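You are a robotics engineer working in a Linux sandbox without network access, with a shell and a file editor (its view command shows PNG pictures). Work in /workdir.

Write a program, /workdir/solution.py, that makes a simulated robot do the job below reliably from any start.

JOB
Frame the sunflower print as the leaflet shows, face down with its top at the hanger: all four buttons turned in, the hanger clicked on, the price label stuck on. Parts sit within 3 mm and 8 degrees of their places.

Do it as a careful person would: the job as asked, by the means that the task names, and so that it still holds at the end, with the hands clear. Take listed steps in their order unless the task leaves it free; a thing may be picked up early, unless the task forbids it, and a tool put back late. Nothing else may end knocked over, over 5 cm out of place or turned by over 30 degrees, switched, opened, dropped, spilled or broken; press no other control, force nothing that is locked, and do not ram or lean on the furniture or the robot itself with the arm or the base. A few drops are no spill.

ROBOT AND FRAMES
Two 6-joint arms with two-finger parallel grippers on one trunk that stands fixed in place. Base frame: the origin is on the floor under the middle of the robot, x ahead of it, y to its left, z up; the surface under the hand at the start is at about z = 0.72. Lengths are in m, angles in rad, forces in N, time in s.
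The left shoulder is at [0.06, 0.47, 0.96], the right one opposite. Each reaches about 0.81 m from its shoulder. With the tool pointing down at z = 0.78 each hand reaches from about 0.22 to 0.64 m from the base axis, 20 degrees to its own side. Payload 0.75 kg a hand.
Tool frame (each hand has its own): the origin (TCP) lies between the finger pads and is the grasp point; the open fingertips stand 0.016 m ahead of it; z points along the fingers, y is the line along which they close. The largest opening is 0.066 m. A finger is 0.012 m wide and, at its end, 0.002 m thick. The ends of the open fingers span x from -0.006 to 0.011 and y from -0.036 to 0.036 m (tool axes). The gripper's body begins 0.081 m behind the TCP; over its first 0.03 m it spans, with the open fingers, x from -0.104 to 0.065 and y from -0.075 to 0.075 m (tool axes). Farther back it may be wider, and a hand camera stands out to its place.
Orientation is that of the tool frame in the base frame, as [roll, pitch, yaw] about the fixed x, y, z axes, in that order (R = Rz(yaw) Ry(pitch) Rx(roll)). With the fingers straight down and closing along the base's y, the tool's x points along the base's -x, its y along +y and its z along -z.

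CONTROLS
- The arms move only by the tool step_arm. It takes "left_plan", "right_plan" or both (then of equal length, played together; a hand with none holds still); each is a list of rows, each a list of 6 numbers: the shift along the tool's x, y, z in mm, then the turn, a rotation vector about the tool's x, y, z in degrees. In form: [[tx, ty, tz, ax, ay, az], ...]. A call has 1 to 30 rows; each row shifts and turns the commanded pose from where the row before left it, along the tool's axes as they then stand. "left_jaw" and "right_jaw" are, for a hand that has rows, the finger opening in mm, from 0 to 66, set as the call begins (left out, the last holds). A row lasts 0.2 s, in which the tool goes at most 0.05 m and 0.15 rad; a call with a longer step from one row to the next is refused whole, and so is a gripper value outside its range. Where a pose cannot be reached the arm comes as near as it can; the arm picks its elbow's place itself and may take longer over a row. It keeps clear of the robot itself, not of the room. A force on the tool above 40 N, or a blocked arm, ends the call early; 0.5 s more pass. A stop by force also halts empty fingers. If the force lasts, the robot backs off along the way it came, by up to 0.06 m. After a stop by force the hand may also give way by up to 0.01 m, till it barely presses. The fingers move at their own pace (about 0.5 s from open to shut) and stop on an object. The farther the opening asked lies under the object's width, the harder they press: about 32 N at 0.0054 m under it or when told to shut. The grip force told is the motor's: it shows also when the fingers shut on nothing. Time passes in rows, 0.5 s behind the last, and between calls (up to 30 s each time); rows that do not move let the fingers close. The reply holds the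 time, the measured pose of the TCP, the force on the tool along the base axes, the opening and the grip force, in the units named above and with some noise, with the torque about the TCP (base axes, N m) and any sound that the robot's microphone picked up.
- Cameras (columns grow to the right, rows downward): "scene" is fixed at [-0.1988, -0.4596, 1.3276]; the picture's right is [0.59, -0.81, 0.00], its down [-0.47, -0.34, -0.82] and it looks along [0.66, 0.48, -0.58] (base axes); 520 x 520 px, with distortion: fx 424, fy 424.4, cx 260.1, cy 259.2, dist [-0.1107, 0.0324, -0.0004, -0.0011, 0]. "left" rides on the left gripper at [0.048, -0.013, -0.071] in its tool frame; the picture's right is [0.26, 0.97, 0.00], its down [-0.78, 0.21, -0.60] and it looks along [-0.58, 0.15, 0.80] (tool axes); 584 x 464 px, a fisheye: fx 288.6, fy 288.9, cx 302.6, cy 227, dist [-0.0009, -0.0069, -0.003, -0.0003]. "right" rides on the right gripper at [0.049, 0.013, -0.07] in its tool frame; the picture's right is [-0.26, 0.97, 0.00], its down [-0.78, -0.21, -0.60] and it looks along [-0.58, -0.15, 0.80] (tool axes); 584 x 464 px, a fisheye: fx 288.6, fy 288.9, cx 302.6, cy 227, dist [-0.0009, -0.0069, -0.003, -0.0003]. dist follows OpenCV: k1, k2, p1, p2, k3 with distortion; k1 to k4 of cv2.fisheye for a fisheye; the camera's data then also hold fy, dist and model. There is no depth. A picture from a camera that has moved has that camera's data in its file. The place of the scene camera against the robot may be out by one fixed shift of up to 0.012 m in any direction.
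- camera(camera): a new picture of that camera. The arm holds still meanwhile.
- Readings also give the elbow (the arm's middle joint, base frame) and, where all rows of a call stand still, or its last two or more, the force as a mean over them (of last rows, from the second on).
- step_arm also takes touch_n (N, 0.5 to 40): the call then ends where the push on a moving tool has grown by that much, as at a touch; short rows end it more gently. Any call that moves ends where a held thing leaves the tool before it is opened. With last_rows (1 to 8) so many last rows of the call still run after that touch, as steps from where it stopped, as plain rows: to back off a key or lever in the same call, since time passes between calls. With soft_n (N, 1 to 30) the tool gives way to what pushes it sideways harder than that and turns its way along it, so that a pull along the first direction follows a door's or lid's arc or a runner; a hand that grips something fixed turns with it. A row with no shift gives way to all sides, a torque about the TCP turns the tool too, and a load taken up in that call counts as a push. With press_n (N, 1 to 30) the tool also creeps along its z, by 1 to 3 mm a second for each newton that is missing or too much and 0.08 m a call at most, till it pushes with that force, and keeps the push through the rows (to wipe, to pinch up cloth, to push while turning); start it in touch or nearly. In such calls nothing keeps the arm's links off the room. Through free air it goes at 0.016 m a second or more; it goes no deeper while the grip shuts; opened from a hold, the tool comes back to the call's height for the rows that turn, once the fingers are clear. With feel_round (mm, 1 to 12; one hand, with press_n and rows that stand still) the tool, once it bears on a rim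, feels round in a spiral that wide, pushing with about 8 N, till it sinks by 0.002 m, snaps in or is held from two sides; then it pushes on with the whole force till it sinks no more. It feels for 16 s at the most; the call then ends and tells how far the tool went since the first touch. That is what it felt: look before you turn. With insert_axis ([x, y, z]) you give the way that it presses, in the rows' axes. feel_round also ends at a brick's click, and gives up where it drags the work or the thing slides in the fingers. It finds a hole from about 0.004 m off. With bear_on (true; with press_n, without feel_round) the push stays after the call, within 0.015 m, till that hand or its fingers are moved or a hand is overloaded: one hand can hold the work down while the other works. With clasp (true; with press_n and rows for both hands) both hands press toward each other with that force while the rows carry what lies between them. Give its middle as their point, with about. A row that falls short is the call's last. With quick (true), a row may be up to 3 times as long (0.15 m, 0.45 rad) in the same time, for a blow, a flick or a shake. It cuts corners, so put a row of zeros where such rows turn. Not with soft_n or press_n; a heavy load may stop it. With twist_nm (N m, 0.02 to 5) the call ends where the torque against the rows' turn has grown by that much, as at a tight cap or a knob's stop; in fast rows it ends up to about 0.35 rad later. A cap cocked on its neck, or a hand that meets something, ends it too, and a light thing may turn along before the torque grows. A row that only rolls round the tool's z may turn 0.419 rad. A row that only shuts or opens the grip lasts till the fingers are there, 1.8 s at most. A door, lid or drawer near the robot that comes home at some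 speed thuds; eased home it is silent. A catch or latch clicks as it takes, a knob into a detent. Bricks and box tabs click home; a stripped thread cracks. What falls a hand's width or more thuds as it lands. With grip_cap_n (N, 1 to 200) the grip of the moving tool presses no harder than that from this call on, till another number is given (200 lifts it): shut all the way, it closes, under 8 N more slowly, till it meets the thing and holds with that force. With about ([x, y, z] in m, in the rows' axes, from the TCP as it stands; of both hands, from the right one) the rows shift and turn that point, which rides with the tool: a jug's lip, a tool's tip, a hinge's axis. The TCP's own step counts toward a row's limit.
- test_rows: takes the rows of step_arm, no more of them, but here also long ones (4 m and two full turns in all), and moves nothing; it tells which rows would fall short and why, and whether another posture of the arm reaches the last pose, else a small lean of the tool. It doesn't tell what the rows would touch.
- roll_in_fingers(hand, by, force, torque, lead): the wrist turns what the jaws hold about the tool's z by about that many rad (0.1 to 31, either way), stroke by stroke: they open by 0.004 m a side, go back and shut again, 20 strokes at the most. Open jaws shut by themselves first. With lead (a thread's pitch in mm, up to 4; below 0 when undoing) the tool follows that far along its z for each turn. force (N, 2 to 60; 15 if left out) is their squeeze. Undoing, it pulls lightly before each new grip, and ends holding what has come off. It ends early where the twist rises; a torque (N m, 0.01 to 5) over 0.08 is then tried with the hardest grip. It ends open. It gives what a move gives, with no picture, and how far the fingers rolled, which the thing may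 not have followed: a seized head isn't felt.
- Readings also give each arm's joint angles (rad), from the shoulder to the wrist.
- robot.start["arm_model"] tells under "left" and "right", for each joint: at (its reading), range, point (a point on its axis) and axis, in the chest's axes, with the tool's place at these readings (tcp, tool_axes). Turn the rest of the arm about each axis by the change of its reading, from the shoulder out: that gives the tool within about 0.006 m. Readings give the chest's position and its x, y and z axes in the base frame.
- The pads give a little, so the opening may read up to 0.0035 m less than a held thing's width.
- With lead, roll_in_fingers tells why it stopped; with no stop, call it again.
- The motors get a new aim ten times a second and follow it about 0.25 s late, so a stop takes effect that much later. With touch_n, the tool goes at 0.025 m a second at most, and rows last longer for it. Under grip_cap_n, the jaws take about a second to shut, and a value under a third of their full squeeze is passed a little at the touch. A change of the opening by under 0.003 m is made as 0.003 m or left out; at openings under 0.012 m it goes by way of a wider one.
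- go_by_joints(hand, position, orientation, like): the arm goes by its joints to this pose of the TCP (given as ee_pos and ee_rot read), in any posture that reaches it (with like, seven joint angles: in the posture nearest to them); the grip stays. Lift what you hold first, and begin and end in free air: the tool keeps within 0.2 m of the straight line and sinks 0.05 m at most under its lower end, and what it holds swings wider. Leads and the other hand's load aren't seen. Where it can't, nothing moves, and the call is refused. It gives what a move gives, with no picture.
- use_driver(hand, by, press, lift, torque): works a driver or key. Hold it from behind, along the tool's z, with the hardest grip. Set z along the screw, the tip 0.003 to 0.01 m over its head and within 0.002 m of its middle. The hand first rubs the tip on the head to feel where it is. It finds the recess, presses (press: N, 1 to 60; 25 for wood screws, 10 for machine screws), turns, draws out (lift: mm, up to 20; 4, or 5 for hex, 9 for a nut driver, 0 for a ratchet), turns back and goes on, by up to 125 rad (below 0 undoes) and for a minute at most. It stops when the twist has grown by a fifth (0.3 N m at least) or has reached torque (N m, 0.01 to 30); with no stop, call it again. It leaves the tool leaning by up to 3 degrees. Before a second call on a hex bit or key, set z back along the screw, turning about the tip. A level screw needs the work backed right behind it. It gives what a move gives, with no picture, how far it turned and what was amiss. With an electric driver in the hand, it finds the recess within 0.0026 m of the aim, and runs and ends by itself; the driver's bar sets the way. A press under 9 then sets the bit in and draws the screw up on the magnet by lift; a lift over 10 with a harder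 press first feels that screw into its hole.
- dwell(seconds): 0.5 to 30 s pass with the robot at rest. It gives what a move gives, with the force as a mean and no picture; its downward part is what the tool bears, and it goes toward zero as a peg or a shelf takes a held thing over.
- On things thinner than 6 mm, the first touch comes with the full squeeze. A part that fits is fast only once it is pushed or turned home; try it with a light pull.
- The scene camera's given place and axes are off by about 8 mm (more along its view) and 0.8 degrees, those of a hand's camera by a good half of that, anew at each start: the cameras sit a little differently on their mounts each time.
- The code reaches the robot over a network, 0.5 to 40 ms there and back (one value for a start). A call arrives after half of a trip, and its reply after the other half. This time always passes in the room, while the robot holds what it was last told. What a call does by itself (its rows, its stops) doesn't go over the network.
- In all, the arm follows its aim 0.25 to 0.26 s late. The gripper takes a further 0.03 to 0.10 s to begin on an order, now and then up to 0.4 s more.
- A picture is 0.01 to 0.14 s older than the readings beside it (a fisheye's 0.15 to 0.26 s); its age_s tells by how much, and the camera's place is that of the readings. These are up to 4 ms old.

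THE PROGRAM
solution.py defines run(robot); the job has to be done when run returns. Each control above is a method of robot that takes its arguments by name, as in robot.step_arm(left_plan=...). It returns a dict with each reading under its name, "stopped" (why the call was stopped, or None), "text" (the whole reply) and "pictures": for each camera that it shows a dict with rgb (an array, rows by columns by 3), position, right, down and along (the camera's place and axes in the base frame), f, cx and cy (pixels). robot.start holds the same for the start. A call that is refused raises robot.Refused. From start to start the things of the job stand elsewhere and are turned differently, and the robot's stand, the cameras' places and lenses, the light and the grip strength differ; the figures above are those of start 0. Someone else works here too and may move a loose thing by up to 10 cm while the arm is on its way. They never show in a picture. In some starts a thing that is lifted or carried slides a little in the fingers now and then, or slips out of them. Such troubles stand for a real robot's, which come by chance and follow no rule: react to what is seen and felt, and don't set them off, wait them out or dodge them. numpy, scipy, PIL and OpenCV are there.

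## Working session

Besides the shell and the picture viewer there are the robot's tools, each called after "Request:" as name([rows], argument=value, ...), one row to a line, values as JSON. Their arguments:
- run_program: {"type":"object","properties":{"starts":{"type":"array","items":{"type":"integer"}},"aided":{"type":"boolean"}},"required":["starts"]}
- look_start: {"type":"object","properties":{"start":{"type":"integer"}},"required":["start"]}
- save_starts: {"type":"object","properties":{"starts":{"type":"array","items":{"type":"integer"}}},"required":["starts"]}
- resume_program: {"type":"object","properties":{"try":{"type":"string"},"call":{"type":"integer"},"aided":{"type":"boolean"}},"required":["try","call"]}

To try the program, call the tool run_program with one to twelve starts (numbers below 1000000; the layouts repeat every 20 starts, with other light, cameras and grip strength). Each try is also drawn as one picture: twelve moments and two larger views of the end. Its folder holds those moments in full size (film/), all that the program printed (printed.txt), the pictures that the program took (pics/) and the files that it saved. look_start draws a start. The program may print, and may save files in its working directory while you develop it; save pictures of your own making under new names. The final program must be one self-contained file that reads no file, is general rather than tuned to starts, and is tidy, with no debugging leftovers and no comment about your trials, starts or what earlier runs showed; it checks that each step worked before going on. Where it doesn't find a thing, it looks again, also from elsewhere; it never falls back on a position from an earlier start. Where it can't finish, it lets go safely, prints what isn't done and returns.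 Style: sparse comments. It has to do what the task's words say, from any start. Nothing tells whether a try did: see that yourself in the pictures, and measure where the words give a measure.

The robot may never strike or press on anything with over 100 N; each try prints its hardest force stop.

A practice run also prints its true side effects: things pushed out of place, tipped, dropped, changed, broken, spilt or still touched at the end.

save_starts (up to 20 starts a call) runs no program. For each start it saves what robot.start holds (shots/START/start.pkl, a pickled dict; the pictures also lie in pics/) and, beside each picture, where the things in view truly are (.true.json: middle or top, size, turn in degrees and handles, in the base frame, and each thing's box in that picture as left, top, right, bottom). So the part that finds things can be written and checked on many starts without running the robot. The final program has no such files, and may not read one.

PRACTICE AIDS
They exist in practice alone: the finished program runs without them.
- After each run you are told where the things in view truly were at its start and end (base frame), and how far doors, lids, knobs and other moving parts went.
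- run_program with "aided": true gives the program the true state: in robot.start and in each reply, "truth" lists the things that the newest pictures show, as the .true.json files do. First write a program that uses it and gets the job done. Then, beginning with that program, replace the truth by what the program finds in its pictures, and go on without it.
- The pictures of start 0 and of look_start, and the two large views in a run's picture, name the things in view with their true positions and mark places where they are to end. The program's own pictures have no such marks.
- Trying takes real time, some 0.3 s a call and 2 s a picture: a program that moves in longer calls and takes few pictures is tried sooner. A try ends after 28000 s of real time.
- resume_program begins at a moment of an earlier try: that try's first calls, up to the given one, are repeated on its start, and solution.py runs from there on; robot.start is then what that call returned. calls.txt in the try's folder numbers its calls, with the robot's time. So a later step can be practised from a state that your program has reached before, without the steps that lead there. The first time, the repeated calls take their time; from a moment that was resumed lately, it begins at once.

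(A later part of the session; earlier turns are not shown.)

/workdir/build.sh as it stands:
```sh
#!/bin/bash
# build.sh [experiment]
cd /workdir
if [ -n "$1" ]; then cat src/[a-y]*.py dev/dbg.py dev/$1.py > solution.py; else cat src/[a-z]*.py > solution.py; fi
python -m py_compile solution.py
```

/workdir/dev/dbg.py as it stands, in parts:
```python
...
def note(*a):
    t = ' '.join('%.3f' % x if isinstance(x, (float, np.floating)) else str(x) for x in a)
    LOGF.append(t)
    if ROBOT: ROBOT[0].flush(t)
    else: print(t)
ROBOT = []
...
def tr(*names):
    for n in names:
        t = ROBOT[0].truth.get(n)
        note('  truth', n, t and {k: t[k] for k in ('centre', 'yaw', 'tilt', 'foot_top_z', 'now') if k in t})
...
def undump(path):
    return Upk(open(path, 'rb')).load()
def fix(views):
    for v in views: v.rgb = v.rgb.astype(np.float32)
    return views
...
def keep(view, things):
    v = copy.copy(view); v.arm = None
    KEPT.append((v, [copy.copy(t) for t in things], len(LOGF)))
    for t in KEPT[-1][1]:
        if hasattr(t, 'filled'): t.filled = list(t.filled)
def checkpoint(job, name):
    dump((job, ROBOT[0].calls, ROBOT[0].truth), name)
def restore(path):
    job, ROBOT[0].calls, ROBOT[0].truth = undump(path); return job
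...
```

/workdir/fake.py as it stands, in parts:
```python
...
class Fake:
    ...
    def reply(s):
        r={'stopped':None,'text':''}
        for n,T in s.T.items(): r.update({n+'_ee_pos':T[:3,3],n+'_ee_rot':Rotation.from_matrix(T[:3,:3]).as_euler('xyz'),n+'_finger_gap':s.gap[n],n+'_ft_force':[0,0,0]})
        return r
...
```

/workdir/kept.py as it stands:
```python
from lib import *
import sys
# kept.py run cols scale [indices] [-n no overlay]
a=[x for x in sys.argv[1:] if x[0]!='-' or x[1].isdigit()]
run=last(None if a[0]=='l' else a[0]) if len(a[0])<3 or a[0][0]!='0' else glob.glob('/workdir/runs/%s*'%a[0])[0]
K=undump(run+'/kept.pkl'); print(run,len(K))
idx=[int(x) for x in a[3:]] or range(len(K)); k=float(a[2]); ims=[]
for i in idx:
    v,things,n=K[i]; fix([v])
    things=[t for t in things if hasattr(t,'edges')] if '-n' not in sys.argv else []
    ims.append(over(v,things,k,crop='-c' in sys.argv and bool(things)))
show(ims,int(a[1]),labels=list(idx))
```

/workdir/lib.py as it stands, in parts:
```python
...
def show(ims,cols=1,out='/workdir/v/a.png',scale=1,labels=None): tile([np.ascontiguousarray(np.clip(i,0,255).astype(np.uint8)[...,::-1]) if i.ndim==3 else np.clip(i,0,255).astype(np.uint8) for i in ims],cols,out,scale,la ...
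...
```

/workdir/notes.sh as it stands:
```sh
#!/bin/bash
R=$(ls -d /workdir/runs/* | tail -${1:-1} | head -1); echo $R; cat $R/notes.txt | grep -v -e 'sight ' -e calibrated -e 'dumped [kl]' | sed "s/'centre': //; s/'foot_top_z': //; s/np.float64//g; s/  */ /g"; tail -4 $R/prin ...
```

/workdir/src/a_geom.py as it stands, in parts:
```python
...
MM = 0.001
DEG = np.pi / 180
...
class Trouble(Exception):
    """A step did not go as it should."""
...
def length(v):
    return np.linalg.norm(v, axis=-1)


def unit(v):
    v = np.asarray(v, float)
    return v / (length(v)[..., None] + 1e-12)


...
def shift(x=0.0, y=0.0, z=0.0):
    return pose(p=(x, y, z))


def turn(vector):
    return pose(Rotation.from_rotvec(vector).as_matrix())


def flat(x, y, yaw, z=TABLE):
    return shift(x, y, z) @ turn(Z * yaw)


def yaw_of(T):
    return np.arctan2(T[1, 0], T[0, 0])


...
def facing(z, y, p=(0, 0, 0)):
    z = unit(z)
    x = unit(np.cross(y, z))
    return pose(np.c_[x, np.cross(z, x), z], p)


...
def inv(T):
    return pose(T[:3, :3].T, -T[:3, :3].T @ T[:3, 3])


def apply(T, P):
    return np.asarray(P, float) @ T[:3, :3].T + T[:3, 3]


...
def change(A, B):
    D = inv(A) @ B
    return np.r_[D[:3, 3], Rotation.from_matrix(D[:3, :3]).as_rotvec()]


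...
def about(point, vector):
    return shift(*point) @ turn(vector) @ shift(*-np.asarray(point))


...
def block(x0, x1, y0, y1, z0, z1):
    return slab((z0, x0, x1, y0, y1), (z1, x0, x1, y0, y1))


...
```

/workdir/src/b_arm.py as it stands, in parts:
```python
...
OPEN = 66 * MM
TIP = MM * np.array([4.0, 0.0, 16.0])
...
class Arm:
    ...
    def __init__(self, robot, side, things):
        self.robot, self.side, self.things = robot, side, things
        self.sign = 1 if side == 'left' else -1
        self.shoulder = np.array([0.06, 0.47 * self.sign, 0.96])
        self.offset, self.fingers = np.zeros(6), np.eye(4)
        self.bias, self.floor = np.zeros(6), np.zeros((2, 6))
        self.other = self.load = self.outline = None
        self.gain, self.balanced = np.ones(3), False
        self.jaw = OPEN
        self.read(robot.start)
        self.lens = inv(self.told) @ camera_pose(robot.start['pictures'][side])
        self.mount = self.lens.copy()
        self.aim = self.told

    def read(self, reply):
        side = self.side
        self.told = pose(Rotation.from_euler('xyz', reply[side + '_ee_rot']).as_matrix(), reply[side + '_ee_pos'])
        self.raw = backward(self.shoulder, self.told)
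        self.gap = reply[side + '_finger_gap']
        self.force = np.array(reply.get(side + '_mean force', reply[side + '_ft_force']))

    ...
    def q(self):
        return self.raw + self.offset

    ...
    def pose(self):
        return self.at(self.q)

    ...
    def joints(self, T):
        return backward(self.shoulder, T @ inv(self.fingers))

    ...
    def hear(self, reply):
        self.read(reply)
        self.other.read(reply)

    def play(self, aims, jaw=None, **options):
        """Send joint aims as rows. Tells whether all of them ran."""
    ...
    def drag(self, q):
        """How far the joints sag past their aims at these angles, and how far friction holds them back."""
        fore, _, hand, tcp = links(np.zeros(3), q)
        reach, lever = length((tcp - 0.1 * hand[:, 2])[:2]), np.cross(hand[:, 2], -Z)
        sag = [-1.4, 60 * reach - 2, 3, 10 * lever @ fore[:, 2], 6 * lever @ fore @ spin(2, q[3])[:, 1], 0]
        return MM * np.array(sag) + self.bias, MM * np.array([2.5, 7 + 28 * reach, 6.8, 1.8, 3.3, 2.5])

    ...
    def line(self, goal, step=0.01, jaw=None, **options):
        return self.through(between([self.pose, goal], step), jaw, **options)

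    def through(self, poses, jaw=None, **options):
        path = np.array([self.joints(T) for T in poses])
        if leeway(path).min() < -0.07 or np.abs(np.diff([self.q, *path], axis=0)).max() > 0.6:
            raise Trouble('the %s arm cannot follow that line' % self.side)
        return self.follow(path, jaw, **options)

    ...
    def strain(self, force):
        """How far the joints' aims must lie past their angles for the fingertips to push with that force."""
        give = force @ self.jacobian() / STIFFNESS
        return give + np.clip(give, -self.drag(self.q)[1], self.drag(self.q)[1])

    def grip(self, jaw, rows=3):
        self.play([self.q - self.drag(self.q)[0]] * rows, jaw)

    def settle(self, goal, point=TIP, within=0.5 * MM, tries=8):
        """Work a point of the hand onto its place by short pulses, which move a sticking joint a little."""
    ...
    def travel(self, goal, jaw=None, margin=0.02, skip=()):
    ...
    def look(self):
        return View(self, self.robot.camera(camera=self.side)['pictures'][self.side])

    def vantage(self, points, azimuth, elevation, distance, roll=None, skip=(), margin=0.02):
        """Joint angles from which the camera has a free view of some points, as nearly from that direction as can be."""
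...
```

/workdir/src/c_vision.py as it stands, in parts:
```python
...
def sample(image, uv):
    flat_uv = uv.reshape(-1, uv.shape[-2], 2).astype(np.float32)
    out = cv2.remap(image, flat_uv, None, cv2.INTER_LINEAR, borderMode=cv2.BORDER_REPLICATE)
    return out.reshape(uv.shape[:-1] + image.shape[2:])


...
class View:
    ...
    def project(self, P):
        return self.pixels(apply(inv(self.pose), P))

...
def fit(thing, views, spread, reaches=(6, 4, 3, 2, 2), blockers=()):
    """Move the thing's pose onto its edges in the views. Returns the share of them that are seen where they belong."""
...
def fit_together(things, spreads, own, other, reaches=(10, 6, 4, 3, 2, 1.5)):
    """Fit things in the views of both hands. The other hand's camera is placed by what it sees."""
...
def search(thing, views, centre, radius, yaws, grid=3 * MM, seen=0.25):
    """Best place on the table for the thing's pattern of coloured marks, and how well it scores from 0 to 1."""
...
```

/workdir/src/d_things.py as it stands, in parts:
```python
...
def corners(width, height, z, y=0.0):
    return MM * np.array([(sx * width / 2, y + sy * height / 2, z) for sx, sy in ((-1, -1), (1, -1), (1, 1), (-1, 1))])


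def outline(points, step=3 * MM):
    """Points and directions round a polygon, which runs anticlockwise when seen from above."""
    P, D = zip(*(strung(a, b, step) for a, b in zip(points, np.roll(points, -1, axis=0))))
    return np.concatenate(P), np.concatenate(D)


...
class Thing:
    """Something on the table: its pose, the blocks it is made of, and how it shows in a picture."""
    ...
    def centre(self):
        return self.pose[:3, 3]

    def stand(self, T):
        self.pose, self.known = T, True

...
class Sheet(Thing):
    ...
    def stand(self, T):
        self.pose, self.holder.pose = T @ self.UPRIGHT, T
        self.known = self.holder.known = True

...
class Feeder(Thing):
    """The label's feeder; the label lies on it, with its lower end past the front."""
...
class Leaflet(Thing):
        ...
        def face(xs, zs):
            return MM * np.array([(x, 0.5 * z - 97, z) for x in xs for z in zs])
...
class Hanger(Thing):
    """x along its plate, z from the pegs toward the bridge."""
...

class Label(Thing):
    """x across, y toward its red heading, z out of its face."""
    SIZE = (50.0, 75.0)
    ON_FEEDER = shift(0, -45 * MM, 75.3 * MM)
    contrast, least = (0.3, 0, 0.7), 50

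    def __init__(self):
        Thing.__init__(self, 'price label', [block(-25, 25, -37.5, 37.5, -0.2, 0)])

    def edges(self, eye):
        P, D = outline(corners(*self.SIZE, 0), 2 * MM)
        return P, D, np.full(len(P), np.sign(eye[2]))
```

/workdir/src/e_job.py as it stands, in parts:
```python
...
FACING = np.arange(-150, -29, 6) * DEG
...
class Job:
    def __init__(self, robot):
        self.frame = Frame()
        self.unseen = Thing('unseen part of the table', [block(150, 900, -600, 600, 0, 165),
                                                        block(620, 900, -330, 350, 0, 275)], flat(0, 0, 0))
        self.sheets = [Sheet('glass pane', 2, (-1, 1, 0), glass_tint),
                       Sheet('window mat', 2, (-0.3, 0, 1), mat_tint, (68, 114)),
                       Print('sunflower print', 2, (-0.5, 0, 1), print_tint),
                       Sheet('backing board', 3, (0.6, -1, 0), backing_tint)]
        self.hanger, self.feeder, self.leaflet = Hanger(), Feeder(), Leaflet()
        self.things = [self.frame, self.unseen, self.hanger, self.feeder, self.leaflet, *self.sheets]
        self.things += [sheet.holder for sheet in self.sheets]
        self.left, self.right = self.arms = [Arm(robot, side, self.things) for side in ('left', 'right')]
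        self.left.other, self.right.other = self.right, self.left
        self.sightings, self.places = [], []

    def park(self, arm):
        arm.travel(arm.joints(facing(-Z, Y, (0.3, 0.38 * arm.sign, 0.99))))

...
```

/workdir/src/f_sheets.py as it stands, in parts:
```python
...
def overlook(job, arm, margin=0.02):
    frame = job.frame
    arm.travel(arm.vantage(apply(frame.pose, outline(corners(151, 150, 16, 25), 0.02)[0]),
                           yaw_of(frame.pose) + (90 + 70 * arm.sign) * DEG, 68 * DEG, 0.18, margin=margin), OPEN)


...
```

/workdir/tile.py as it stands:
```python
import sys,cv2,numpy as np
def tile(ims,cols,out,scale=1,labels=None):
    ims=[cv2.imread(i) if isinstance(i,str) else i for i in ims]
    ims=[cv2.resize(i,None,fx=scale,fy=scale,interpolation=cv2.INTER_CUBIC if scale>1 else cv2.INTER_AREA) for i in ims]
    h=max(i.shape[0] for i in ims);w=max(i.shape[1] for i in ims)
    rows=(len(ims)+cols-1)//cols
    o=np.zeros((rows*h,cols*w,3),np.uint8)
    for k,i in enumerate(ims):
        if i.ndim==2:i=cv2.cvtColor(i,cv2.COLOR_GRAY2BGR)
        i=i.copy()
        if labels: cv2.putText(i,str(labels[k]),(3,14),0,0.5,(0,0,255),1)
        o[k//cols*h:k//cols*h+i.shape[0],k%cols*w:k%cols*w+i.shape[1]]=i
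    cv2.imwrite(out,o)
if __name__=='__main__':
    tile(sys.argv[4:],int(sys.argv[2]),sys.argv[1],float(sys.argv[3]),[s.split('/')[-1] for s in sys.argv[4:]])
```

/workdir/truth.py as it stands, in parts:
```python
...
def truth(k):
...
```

View /workdir/v/a.png

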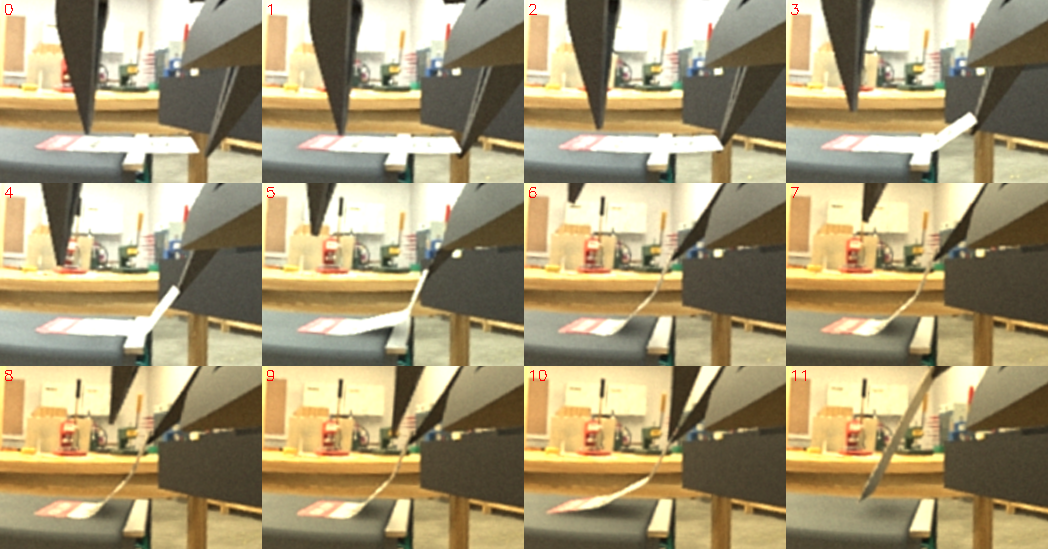

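```bash
cd /workdir && python - <<'E'
s=open('src/d_things.py').read()
i=s.index('class Label(Thing)')
s=s[:i]+'''class Label(Thing):
    """x across, y toward its red heading, z out of its face. Its lower third, the tab, may be bent up."""
    SIZE = (50.0, 75.0)
    ON_FEEDER = shift(0, -45 * MM, 75.3 * MM)
    CREASE, HEAD = -12.5 * MM * Y, 37.5 * MM * Y
    contrast, least, bend = (0.3, 0, 0.7), 50, 0.0

    def __init__(self):
        Thing.__init__(self, 'price label', [block(-25, 25, -37.5, 37.5, -0.2, -0.1)])

    def tab(self, bend):
        return about(self.CREASE, -X * bend)

    def edges(self, eye):
        P, D = outline(corners(*self.SIZE, 0), 2 * MM)
        P = np.where(P[:, 1:2] < self.CREASE[1], apply(self.tab(self.bend), P), P)
        clear = unit(eye - P)[:, 2] > 0.3
        return P[clear], D[clear], np.ones(clear.sum())
'''
open('src/d_things.py','w').write(s)
s=open('src/e_job.py').read()
s=s.replace("self.hanger, self.feeder, self.leaflet = Hanger(), Feeder(), Leaflet()","self.hanger, self.label, self.feeder, self.leaflet = Hanger(), Label(), Feeder(), Leaflet()")
open('src/e_job.py','w').write(s)
E
cat > src/i_label.py <<'E'


# ---------------------------------------------------------------- the label

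SCOOP, LAYING, DROOP = 60 * MM, 45 * DEG, 6 * DEG


def spot_label(job, view, centre, radius):
    label, feeder = job.label, job.feeder
    score, T = search(feeder, [view], centre, radius, FACING, 3 * MM, 0.5)
    label.pose, label.bend = T @ label.ON_FEEDER, 0.0
    share = fit(label, [view], [0.01, 0.01, 0.003, 0.01, 0.01, 0.1], (10, 6, 4, 3, 2))
    note('label', score, share, label.centre, yaw_of(label.pose) / DEG); keep(view, [label]); tr('price label')
    if score < 0.5 or share < 0.7:
        return False
    label.pose = flat(*label.centre[:2], yaw_of(label.pose), label.centre[2])
    feeder.stand(flat(*(label.pose @ inv(label.ON_FEEDER))[:2, 3], yaw_of(label.pose)))
    return True


def find_label(job, arm):
    for side, distance in ((-130, 0.16), (-170, 0.24), (-100, 0.3)):
        edge = apply(job.feeder.pose @ Label.ON_FEEDER, corners(60, 85, 0))
        arm.travel(arm.vantage(edge, side * DEG, 65 * DEG, distance), OPEN)
        if spot_label(job, arm.look(), job.feeder.centre, 0.12):
            return
    raise Trouble('the label was not found')


def scooping(label, slope, skew, bend, back=0.0, gap=SCOOP):
    """The hand with its lower finger against the end of the tab, which is bent up so far."""
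    end = apply(label.tab(bend), -label.HEAD) - back * Y
    bite = (7 + 3 * bend / slope) * MM
    return (label.pose @ shift(*end) @ turn(Z * skew * (1 - bend / slope)) @ turn(-X * slope) @ shift(0, bite, gap / 2)
            @ facing(Y, -Z) @ shift(*-TIP))


def take_label(job, arm):
    """Scoop the overhanging tab upright with the lower finger, pinch it and peel the label off."""
    label, options = job.label, []
    for slope, skew in itertools.product(np.arange(68, 83, 2) * DEG, (0,)):
        poses = [shift(z=0.03) @ scooping(label, slope, skew, 0, 6 * MM), scooping(label, slope, skew, 0, 6 * MM),
                 scooping(label, slope, skew, slope), scooping(label, slope, skew, slope, gap=0)]
        options.append((arm.ease(poses, [job.feeder], SCOOP, margin=-0.02) - slope / 4, slope, skew))
    ease, slope, skew = max(options)
    note('scoop', ease, slope / DEG, skew / DEG)
    arm.travel(arm.joints(shift(z=0.03) @ scooping(label, slope, skew, 0, 6 * MM)), SCOOP, 0.008)
    if not spot_label(job, arm.look(), job.feeder.centre, 0.015):
        raise Trouble('the label is no longer where it was')
    start = scooping(label, slope, skew, 0, 6 * MM)
    arm.line(start, 0.005)
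    note('start', arm.settle(start, TIP + Y * SCOOP / 2, MM) / MM, change(start, arm.pose) / MM)
    arm.through([scooping(label, slope, skew, 0, back * MM) for back in (4, 2, 0, -1)]
                + [scooping(label, slope, skew, bend, -MM) for bend in np.linspace(0, slope, 14)], free=False)
    keep(arm.look(), [label]); tr('price label')
    for gap in np.linspace(SCOOP, 0, 6)[1:]:
        arm.line(scooping(label, slope, skew, slope, gap=gap), jaw=gap, free=False)
    hold = scooping(label, slope, skew, slope, gap=0)
    arm.load = (label, inv(hold) @ label.pose @ label.tab(slope))
    tr('price label')
    arm.line(label.pose @ shift(0, 0.025, 0.075) @ inv(label.pose) @ hold, 0.005, free=False)
    keep(arm.look(), [label]); tr('price label')


def watch_label(job, arm):
    """Measure the frame and the held label with both cameras."""
    frame, (label, grip) = job.frame, arm.load
    own, other = arm.look(), arm.other.look()
    label.bend = -DROOP
    label.pose = arm.pose @ grip @ inv(label.tab(label.bend))
    shares = fit_together([frame, label], [np.repeat([5 * MM, 0.02], 3), [4 * MM, 4 * MM, 1 * MM, 0.04, 0.015, 0.1]], own, other)
    arm.load = (label, inv(arm.pose) @ label.pose @ label.tab(label.bend))
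    note('watch', np.array(shares).round(2), (change(grip, arm.load[1]) / MM).round(1), 'centre', apply(inv(frame.pose), label.centre) / MM,
         'frame', (frame.centre / MM).round(1), yaw_of(frame.pose) / DEG)
    keep(own, [frame, label]); keep(other, [frame, label]); trl()
    return min(shares)


def lay_label(job, arm):
    """Set the label's far edge down in its place, roll the rest down behind it and draw the finger out."""
    frame, label = job.frame, job.label

    def hand(height, raised=LAYING + DROOP):
        return (frame.pose @ shift(z=frame.floor + height * MM) @ about(label.HEAD, -X * raised)
                @ label.tab(LAYING - raised) @ inv(arm.load[1]))

    arm.travel(arm.joints(hand(30)))
    overlook(job, arm.other, 0.03)
    watch_label(job, arm)
    for height in (10, 4):
        arm.line(hand(height), 0.004)
        note('settle', arm.settle(hand(height), apply(arm.load[1], label.HEAD), 0.6 * MM) / MM)
        watch_label(job, arm)
    checkpoint(job, 'label_hover')
    way = [hand(h) for h in (2, 0, -1.5)] + [hand(*step) for step in np.linspace((-1.5, LAYING + DROOP), (1, 0), 14)[1:]]
    arm.through(way, free=False)
    keep(arm.other.look(), [frame]); trl(); note(change(way[-1], arm.pose) / MM)
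    arm.load = None
    arm.grip(0.012)
    keep(arm.other.look(), [frame]); trl()
    out = frame.pose @ shift(y=-0.02) @ inv(frame.pose) @ way[-1]
    arm.line(out, 0.003)
    keep(arm.other.look(), [frame]); trl()
    arm.line(shift(z=0.05) @ out)
    keep(arm.other.look(), [frame]); trl()
E
cat >> dev/dbg.py <<'E'
def trl(name='price label'):
    h, f = ROBOT[0].truth[name], ROBOT[0].truth['picture frame']
    note('  true in frame', name, (apply(inv(flat(*f['centre'][:2], f['yaw'] * DEG)), h['centre']) / MM).round(1), h['yaw'] - f['yaw'], h['tilt'], h['foot_top_z'], f['centre'], f['yaw'])
def extra(r): return [l for l in r['text'].split('\n') if l[:4] not in ('left', 'righ', 'ches', 'time', 'stop')]
E
cat > dev/s17.py <<'E'
@experiment
def run(robot):
    job = restore('/workdir/runs/036_start15/hung.pkl')
    job.label = Label(); arm = job.right
    find_label(job, arm)
    take_label(job, arm)
    checkpoint(job, 'label_taken')
    lay_label(job, arm)
    checkpoint(job, 'label_laid')
E
./build.sh s17
```

```text
(no output)
```

Request:
resume_program(try="036_start15", call=489, aided=true)

```text
start 15: the program ran to its end; ended at 1067 s after 50 calls; force stops 0; side effects: none; picture: runs/041_start15/film.png
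truly, at the start (base frame, m): picture frame middle [0.494, 0.07, 0.728], turned -51.0 degrees; glass pane middle [0.469, 0.365, 0.802], turned -91.0 degrees; window mat middle [0.546, -0.289, 0.802], turned -70.0 degrees; sunflower print middle [0.574, 0.339, 0.802], turned -86.0 degrees; backing board middle [0.68, -0.171, 0.802], turned -59.0 degrees; price label middle [0.326, -0.27, 0.795], turned -111.0 degrees; picture hanger middle [0.322, 0.352, 0.725], turned 114.0 degrees; label feeder middle [0.368, -0.286, 0.757], turned -111.0 degrees; top turn button middle [0.46, -0.024, 0.741], turned to 0.0 degrees (shut 0.0, open 90.0); left turn button middle [0.458, 0.119, 0.741], turned to 0.0 degrees (shut 0.0, open 90.0); hanger block middle [0.39, 0.34, 0.729], turned -90.0 degrees; sheet holder middle [0.544, -0.29, 0.731], turned -70.0 degrees; bottom turn button middle [0.549, 0.14, 0.741], turned to 0.0 degrees (shut 0.0, open 90.0); right turn button middle [0.531, 0.022, 0.741], turned to 0.0 degrees (shut 0.0, open 90.0); sheet holder middle [0.47, 0.365, 0.731], turned -91.0 degrees; sheet holder middle [0.576, 0.339, 0.731], turned -86.0 degrees
truly, at the end (base frame, m): picture frame middle [0.473, 0.006, 0.728], turned -78.0 degrees; backing board middle [0.472, 0.006, 0.733], turned -78.0 degrees; price label middle [0.472, 0.008, 0.736], turned -78.0 degrees; picture hanger middle [0.383, -0.012, 0.738], turned 102.0 degrees; top turn button middle [0.407, -0.051, 0.741], turned to 88.6 degrees (shut 0.0, open 90.0); right turn button middle [0.473, -0.046, 0.741], turned to 84.4 degrees (shut 0.0, open 90.0); left turn button middle [0.474, 0.058, 0.741], turned to 86.3 degrees (shut 0.0, open 90.0); bottom turn button middle [0.545,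 0.032, 0.741], turned to 86.4 degrees (shut 0.0, open 90.0); sheet holder middle [0.576, 0.339, 0.731], turned -86.0 degrees; label feeder middle [0.368, -0.286, 0.757], turned -111.0 degrees; sheet holder middle [0.468, 0.365, 0.731], turned -89.0 degrees; hanger block middle [0.39, 0.34, 0.729], turned -90.0 degrees; sheet holder middle [0.663, -0.181, 0.731], turned -88.0 degrees; framing leaflet middle [0.816, 0.148, 0.853], turned -86.0 degrees; sheet holder middle [0.544, -0.29, 0.731], turned -70.0 degrees
truly, parts that move: top turn button turns from 0 (shut) to 90 (open) degrees: 0 at the start, 0 to 88.6 on the way, 88.6 at the end; left turn button turns from 0 (shut) to 90 (open) degrees: 0 at the start, 0 to 86.3 on the way, 86.3 at the end; bottom turn button turns from 0 (shut) to 90 (open) degrees: 0 at the start, 0 to 86.4 on the way, 86.4 at the end; right turn button turns from 0 (shut) to 90 (open) degrees: 0 at the start, 0 to 84.4 on the way, 84.4 at the end
```

```bash
cd /workdir && ./notes.sh; rm -f v/a.png; python kept.py l 4 0.8
```

```text
/workdir/runs/041_start15
[491 1004s] label 0.824 1.000 [ 0.3287 -0.2695 0.7967] -110.687
[491 1004s] truth price label {[0.326, -0.27, 0.795], 'yaw': -111.0, 'tilt': 0, [0.795, 0.796]}
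[491 1004s] scoop 0.378 68.000 0.000
[493 1008s] label 0.810 1.000 [ 0.3282 -0.268 0.797 ] -110.752
[493 1008s] truth price label {[0.326, -0.27, 0.795], 'yaw': -111.0, 'tilt': 0, [0.795, 0.796]}
[501 1017s] start 0.399 [-0.4341 -0.2383 -0.1144 1.6777 -4.355 -8.0933]
[503 1021s] truth price label {[0.334, -0.272, 0.807], 'yaw': -111.0, 'tilt': 0, [0.795, 0.82]}
[508 1027s] truth price label {[0.335, -0.273, 0.807], 'yaw': -111.0, 'tilt': 0, [0.795, 0.819]}
[510 1031s] truth price label {[0.343, -0.277, 0.855], 'yaw': -111.0, 'tilt': 70, [0.82, 0.891]}
[514 1043s] watch [0.92 1. ] [ 0. 3.3 1.1 31.7 -13.9 -3.6] centre [-1.1232 17.5971 70.7165] frame [471.5 9.7 720.1] -78.054
[514 1043s] true in frame price label [ 1.2 15.1 70. ] 0.000 49 [0.761, 0.818] [0.474, 0.007, 0.728] -78.000
[523 1053s] settle 1.427
[525 1053s] watch [0.92 1. ] [ 0.4 -0.2 0.5 -7.3 -1.5 5.1] centre [ 1.2751 13.0839 53.1957] frame [471.6 9. 720.5] -77.917
[525 1053s] true in frame price label [ 3.5 11.5 52. ] -1.000 50 [0.743, 0.801] [0.474, 0.007, 0.728] -78.000
[529 1057s] settle 0.426
[531 1057s] watch [0.86 0.95] [ 0.7 -1.8 -0.2 -63. -10.5 -19. ] centre [ 0.324 12.6836 49.1403] frame [471.4 9.1 720.5] -77.808
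[531 1057s] true in frame price label [ 1.5 11.9 46. ] -1.000 50 [0.738, 0.795] [0.474, 0.007, 0.728] -78.000
[533 1062s] true in frame price label [-1.1 4.3 24. ] 0.000 2 [0.735, 0.753] [0.473, 0.006, 0.728] -78.000
[533 1062s] [-1.1896 -1.1183 -1.5623 -1.1935 -2.9352 -3.0825]
[535 1063s] true in frame price label [-0.8 1.2 22. ] 0.000 6 [0.735, 0.749] [0.473, 0.006, 0.728] -78.000
[537 1065s] true in frame price label [-2.2 -0.6 16. ] 0.000 2 [0.735, 0.737] [0.473, 0.006, 0.728] -78.000
[539 1067s] true in frame price label [-2.2 -0.6 16. ] 0.000 2 [0.735, 0.737] [0.473, 0.006, 0.728] -78.000
/workdir/runs/041_start15 14
```

View /workdir/v/a.png

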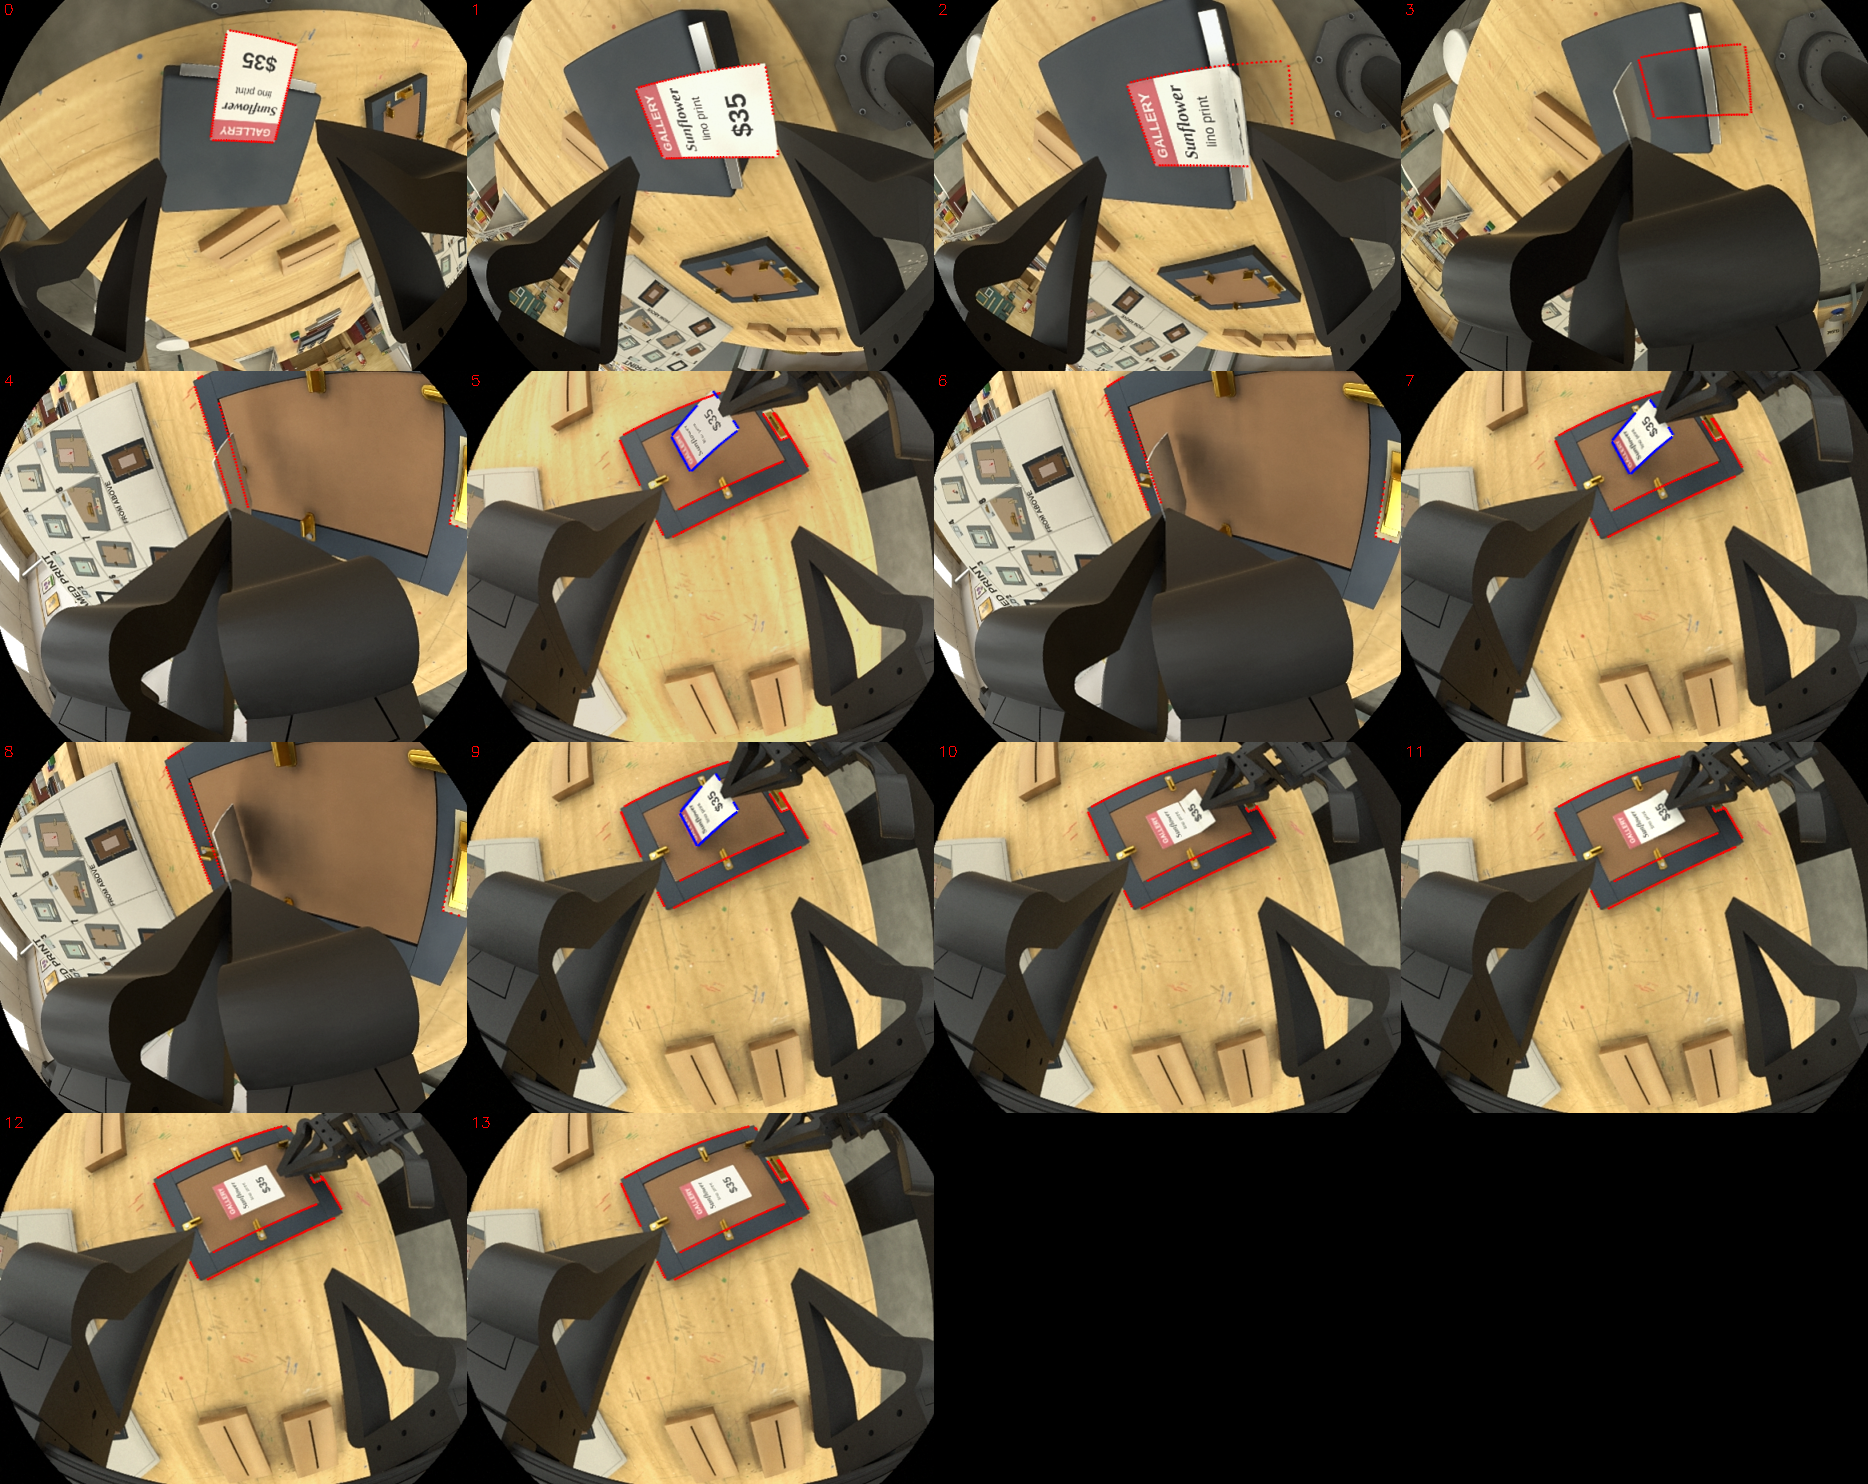

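```bash
cd /workdir && ls runs/041_start15 runs/041_start15/film; python - <<'E'
from lib import *
K=undump(glob.glob('/workdir/runs/037*')[0]+'/kept.pkl'); ims=[]
for i in (0,1):
    v,th,_=K[i]; fix([v]); L=th[0].pose
    xs=np.arange(20,215,0.15); zs=np.arange(110,-10,-0.15)
    Xg,Zg=np.meshgrid(xs,zs)
    P=np.stack([Xg,0.5*Zg*0.8944-97,Zg*0.8944],-1)*MM
    ims.append(sample(v.rgb,v.project(apply(L,P))))
show(ims,1)
E
```

```text
runs/041_start15:
calls.txt
film
film.png
kept.pkl
label_hover.pkl
label_laid.pkl
label_taken.pkl
lags.pkl
notes.txt
pics
printed.txt
solution.py

runs/041_start15/film:
00_999s.png
01_999s.png
02_999s.png
03_1052s.png
04_1052s.png
05_1052s.png
06_1052s.png
07_1052s.png
08_1052s.png
09_1067s.png
10_1067s.png
11_1067s.png
```

View /workdir/v/a.png

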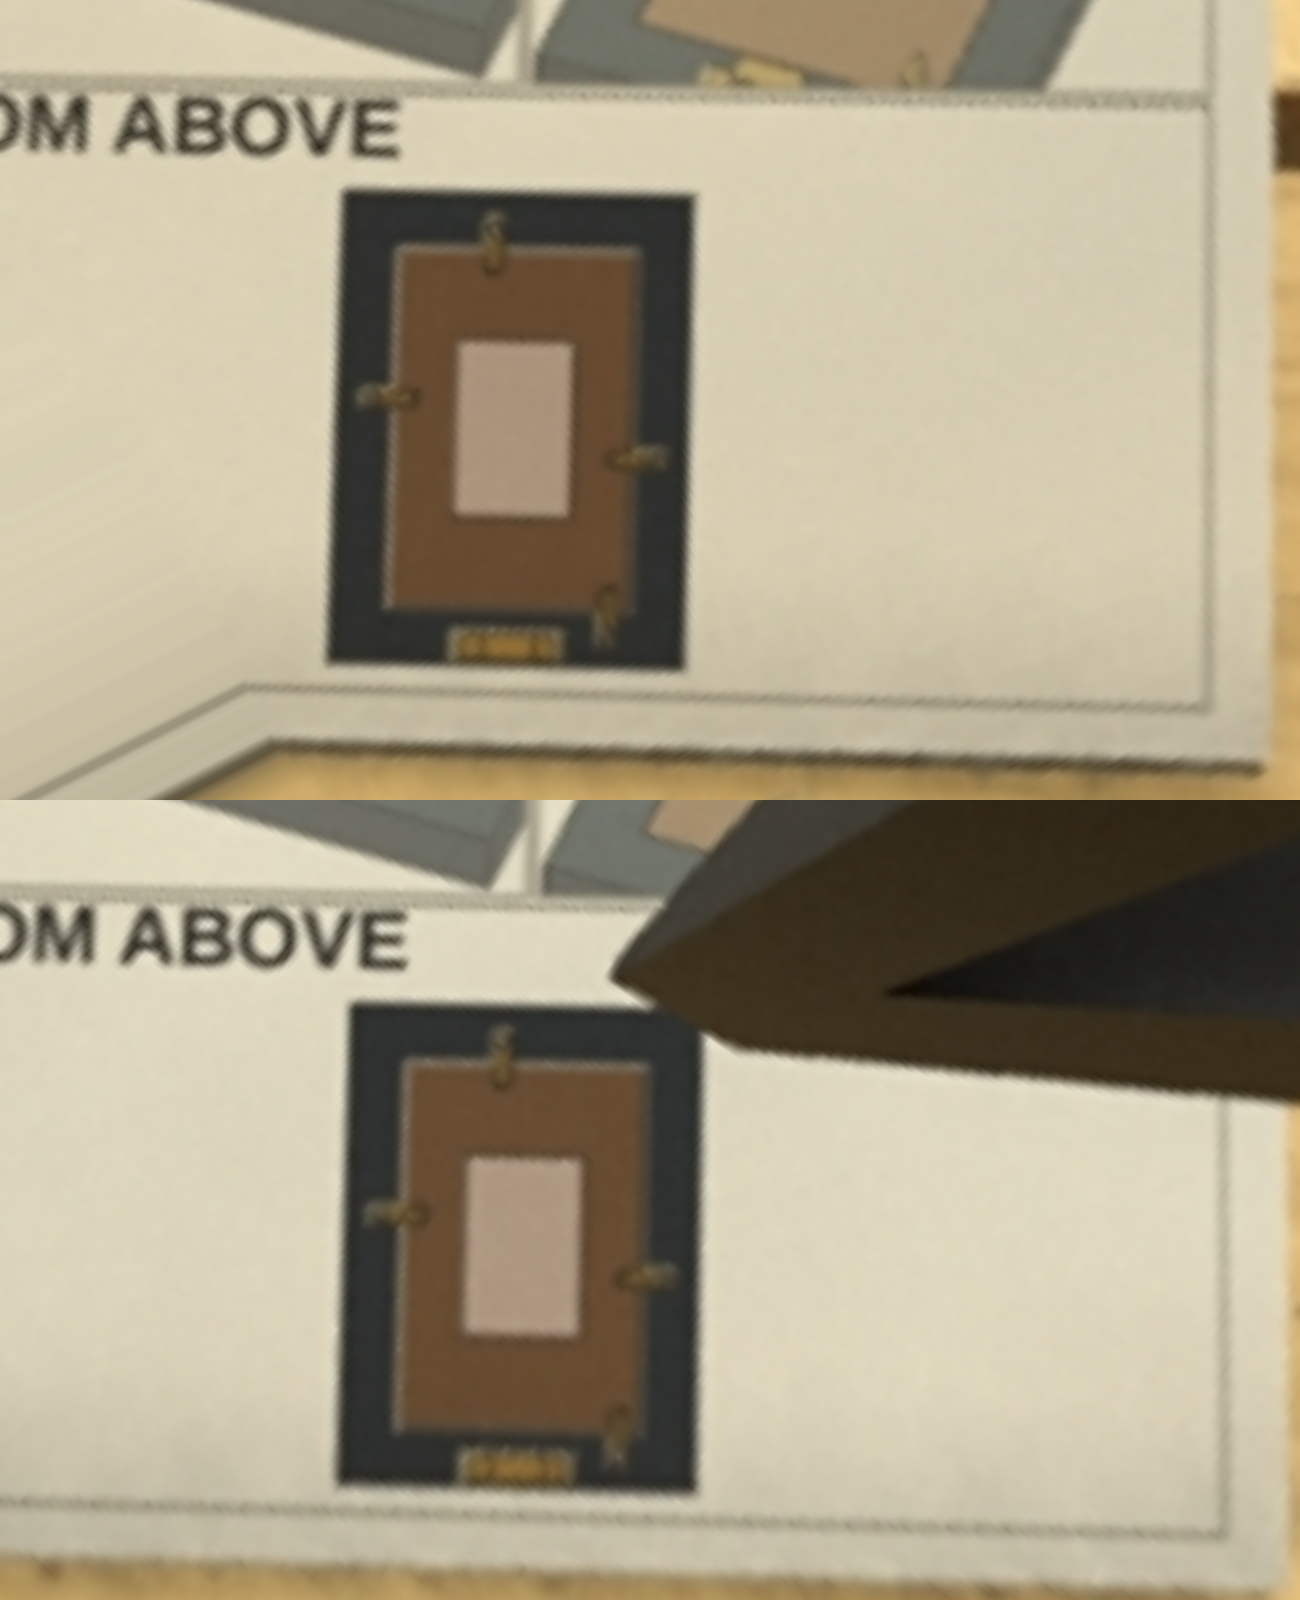

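View /workdir/runs/041_start15/film.png

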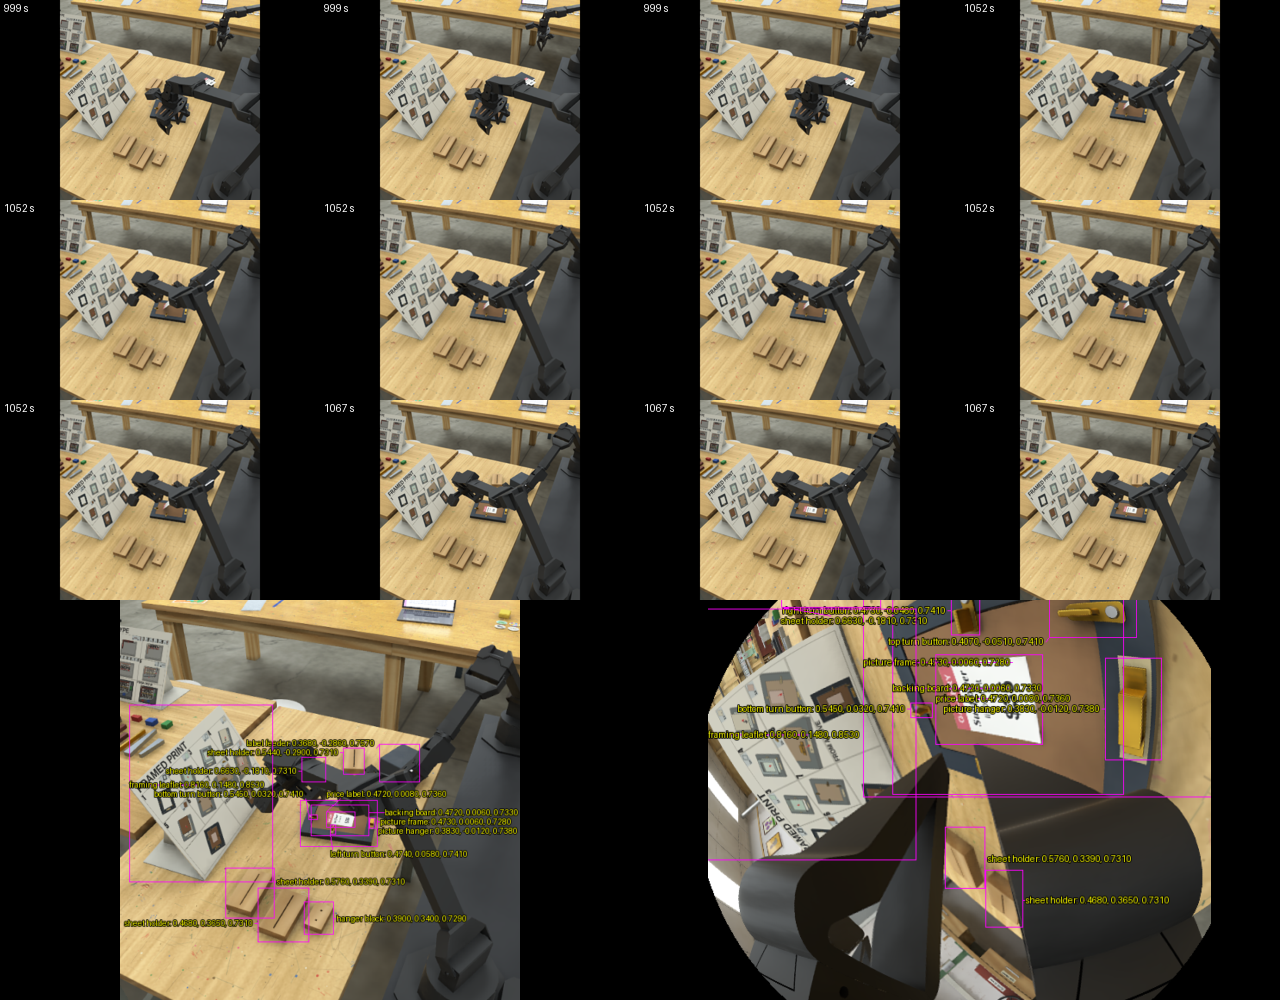

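```bash
cd /workdir && python - <<'E'
s=open('src/b_arm.py').read()
s=s.replace('''    def grip(self, jaw''','''    def press(self, forces):
        """Push down where the fingertips rest, harder and harder until something snaps."""
        rest = self.q - self.drag(self.q)[0]
        for force in forces:
            self.sounds = ''
            if not self.play([rest + self.strain(-Z * force)] * 5) or self.sounds:
                break
        heard = self.sounds
        self.play([rest] * 2)
        return heard

    def grip(self, jaw''')
s=s.replace('''        self.read(reply)
        self.other.read(reply)
''','''        self.read(reply)
        self.other.read(reply)
        self.sounds += ''.join(line for line in reply['text'].splitlines() if line.startswith('heard'))
''')
s=s.replace("        self.jaw = OPEN\n","        self.jaw, self.sounds = OPEN, ''\n")
open('src/b_arm.py','w').write(s)
s=open('src/i_label.py').read()
i=s.index('def lay_label')
s=s[:i]+'''def lay_label(job, arm):
    """Set the label's far edge down in its place, roll the rest down behind it and draw the finger out."""
    frame, label, other = job.frame, job.label, arm.other

    def hand(height, raised=LAYING + DROOP):
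        return (frame.pose @ shift(z=frame.floor + height * MM) @ about(label.HEAD, -X * raised)
                @ label.tab(LAYING - raised) @ inv(arm.load[1]))

    arm.travel(arm.joints(hand(25)))
    other.travel(other.vantage(apply(frame.pose, corners(104, 70, 16, 45)), yaw_of(frame.pose) + 130 * DEG, 85 * DEG, 0.16), OPEN)
    note(apply(inv(frame.pose) @ other.pose @ other.mount, [0, 0, 0]) / MM)
    watch_label(job, arm)
    for height in (10, 5, 2, 0, -2):
        if height > 2: arm.line(hand(height), 0.004)
        note('settle', arm.settle(hand(height), apply(arm.load[1], label.HEAD), 0.5 * MM) / MM)
        if height > 2: watch_label(job, arm)
    measure(job, other, 0)
    way = [hand(*step) for step in np.linspace((-2, LAYING + DROOP), (2, 0), 14)[1:]]
    arm.through(way, free=False)
    measure(job, other, 1); note(change(way[-1], arm.pose) / MM)
    arm.load = None
    arm.grip(0.012)
    measure(job, other, 1)
    out = frame.pose @ shift(y=-0.02) @ inv(frame.pose) @ way[-1]
    arm.line(out, 0.003)
    arm.line(shift(z=0.05) @ out)
    measure(job, other, 2)
    job.park(other)


def measure(job, arm, stage):
    frame, label = copy.copy(job.frame), copy.copy(job.label)
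    view = arm.look()
    share = fit(frame, [view], np.repeat([5 * MM, 0.02], 3), (12, 8, 5, 3, 2, 1.5))
    label.pose, label.bend = frame.pose @ shift(z=frame.floor + 0.3 * MM) @ about(label.HEAD, -X * (LAYING + DROOP) * (stage == 0)), (0, LAYING, 0)[stage]
    s2 = fit(label, [view], [5 * MM, 5 * MM, 0.3 * MM, 0.01 if stage else 0.1, 0.01, 0.1], (10, 6, 4, 3, 2))
    L = inv(frame.pose) @ label.pose
    note('measure', stage, share, s2, 'head', apply(L, label.HEAD) / MM, 'centre', L[:3, 3] / MM, yaw_of(L) / DEG, 'frame', frame.centre / MM); keep(view, [frame, label]); trl()


def dab(job, arm, spot, jaw, forces):
    """Press on the frame with both fingertips, which stand apart along its width."""
    frame = job.frame
    poses = [frame.pose @ facing(-Z, X * half, spot) @ shift(*-TIP) for half in (1, -1)]
    down = max(poses, key=lambda T: arm.ease([T], [frame, job.hanger], jaw, margin=0) - 0.1 * abs(arm.joints(T)[5] - arm.q[5]))
    above = shift(z=0.008) @ down
    if length(arm.pose[:3, 3] - above[:3, 3]) > 0.06:
        arm.travel(arm.joints(shift(z=0.04) @ down), jaw)
    arm.line(above, 0.006, jaw)
    arm.settle(above, within=MM, tries=4)
    arm.line(shift(z=-1.5 * MM) @ down, 0.003, free=False)
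    heard = arm.press(forces)
    note('dab', ROBOT[0].prev[arm.side + '_ft_force'], change(down, arm.pose)[:3] / MM, heard)
    arm.line(above, 0.004, free=False)
    return heard


def smooth_label(job, arm):
    for y in (28, 0, -28):
        dab(job, arm, np.array([0, y * MM, job.frame.floor]), 0.026, [10])
    arm.line(shift(z=0.04) @ arm.pose)
    overlook(job, arm)
    measure(job, arm, 2)
'''
open('src/i_label.py','w').write(s)
E
cat > dev/s17.py <<'E'
@experiment
def run(robot):
    job = restore('/workdir/runs/041_start15/label_taken.pkl')
    arm = job.right
    for a in job.arms: a.sounds = ''
    lay_label(job, arm)
    checkpoint(job, 'label_laid')
    smooth_label(job, arm)
E
./build.sh s17; grep label_taken runs/041*/notes.txt
```

```text
[510 1031s] dumped label_taken
```

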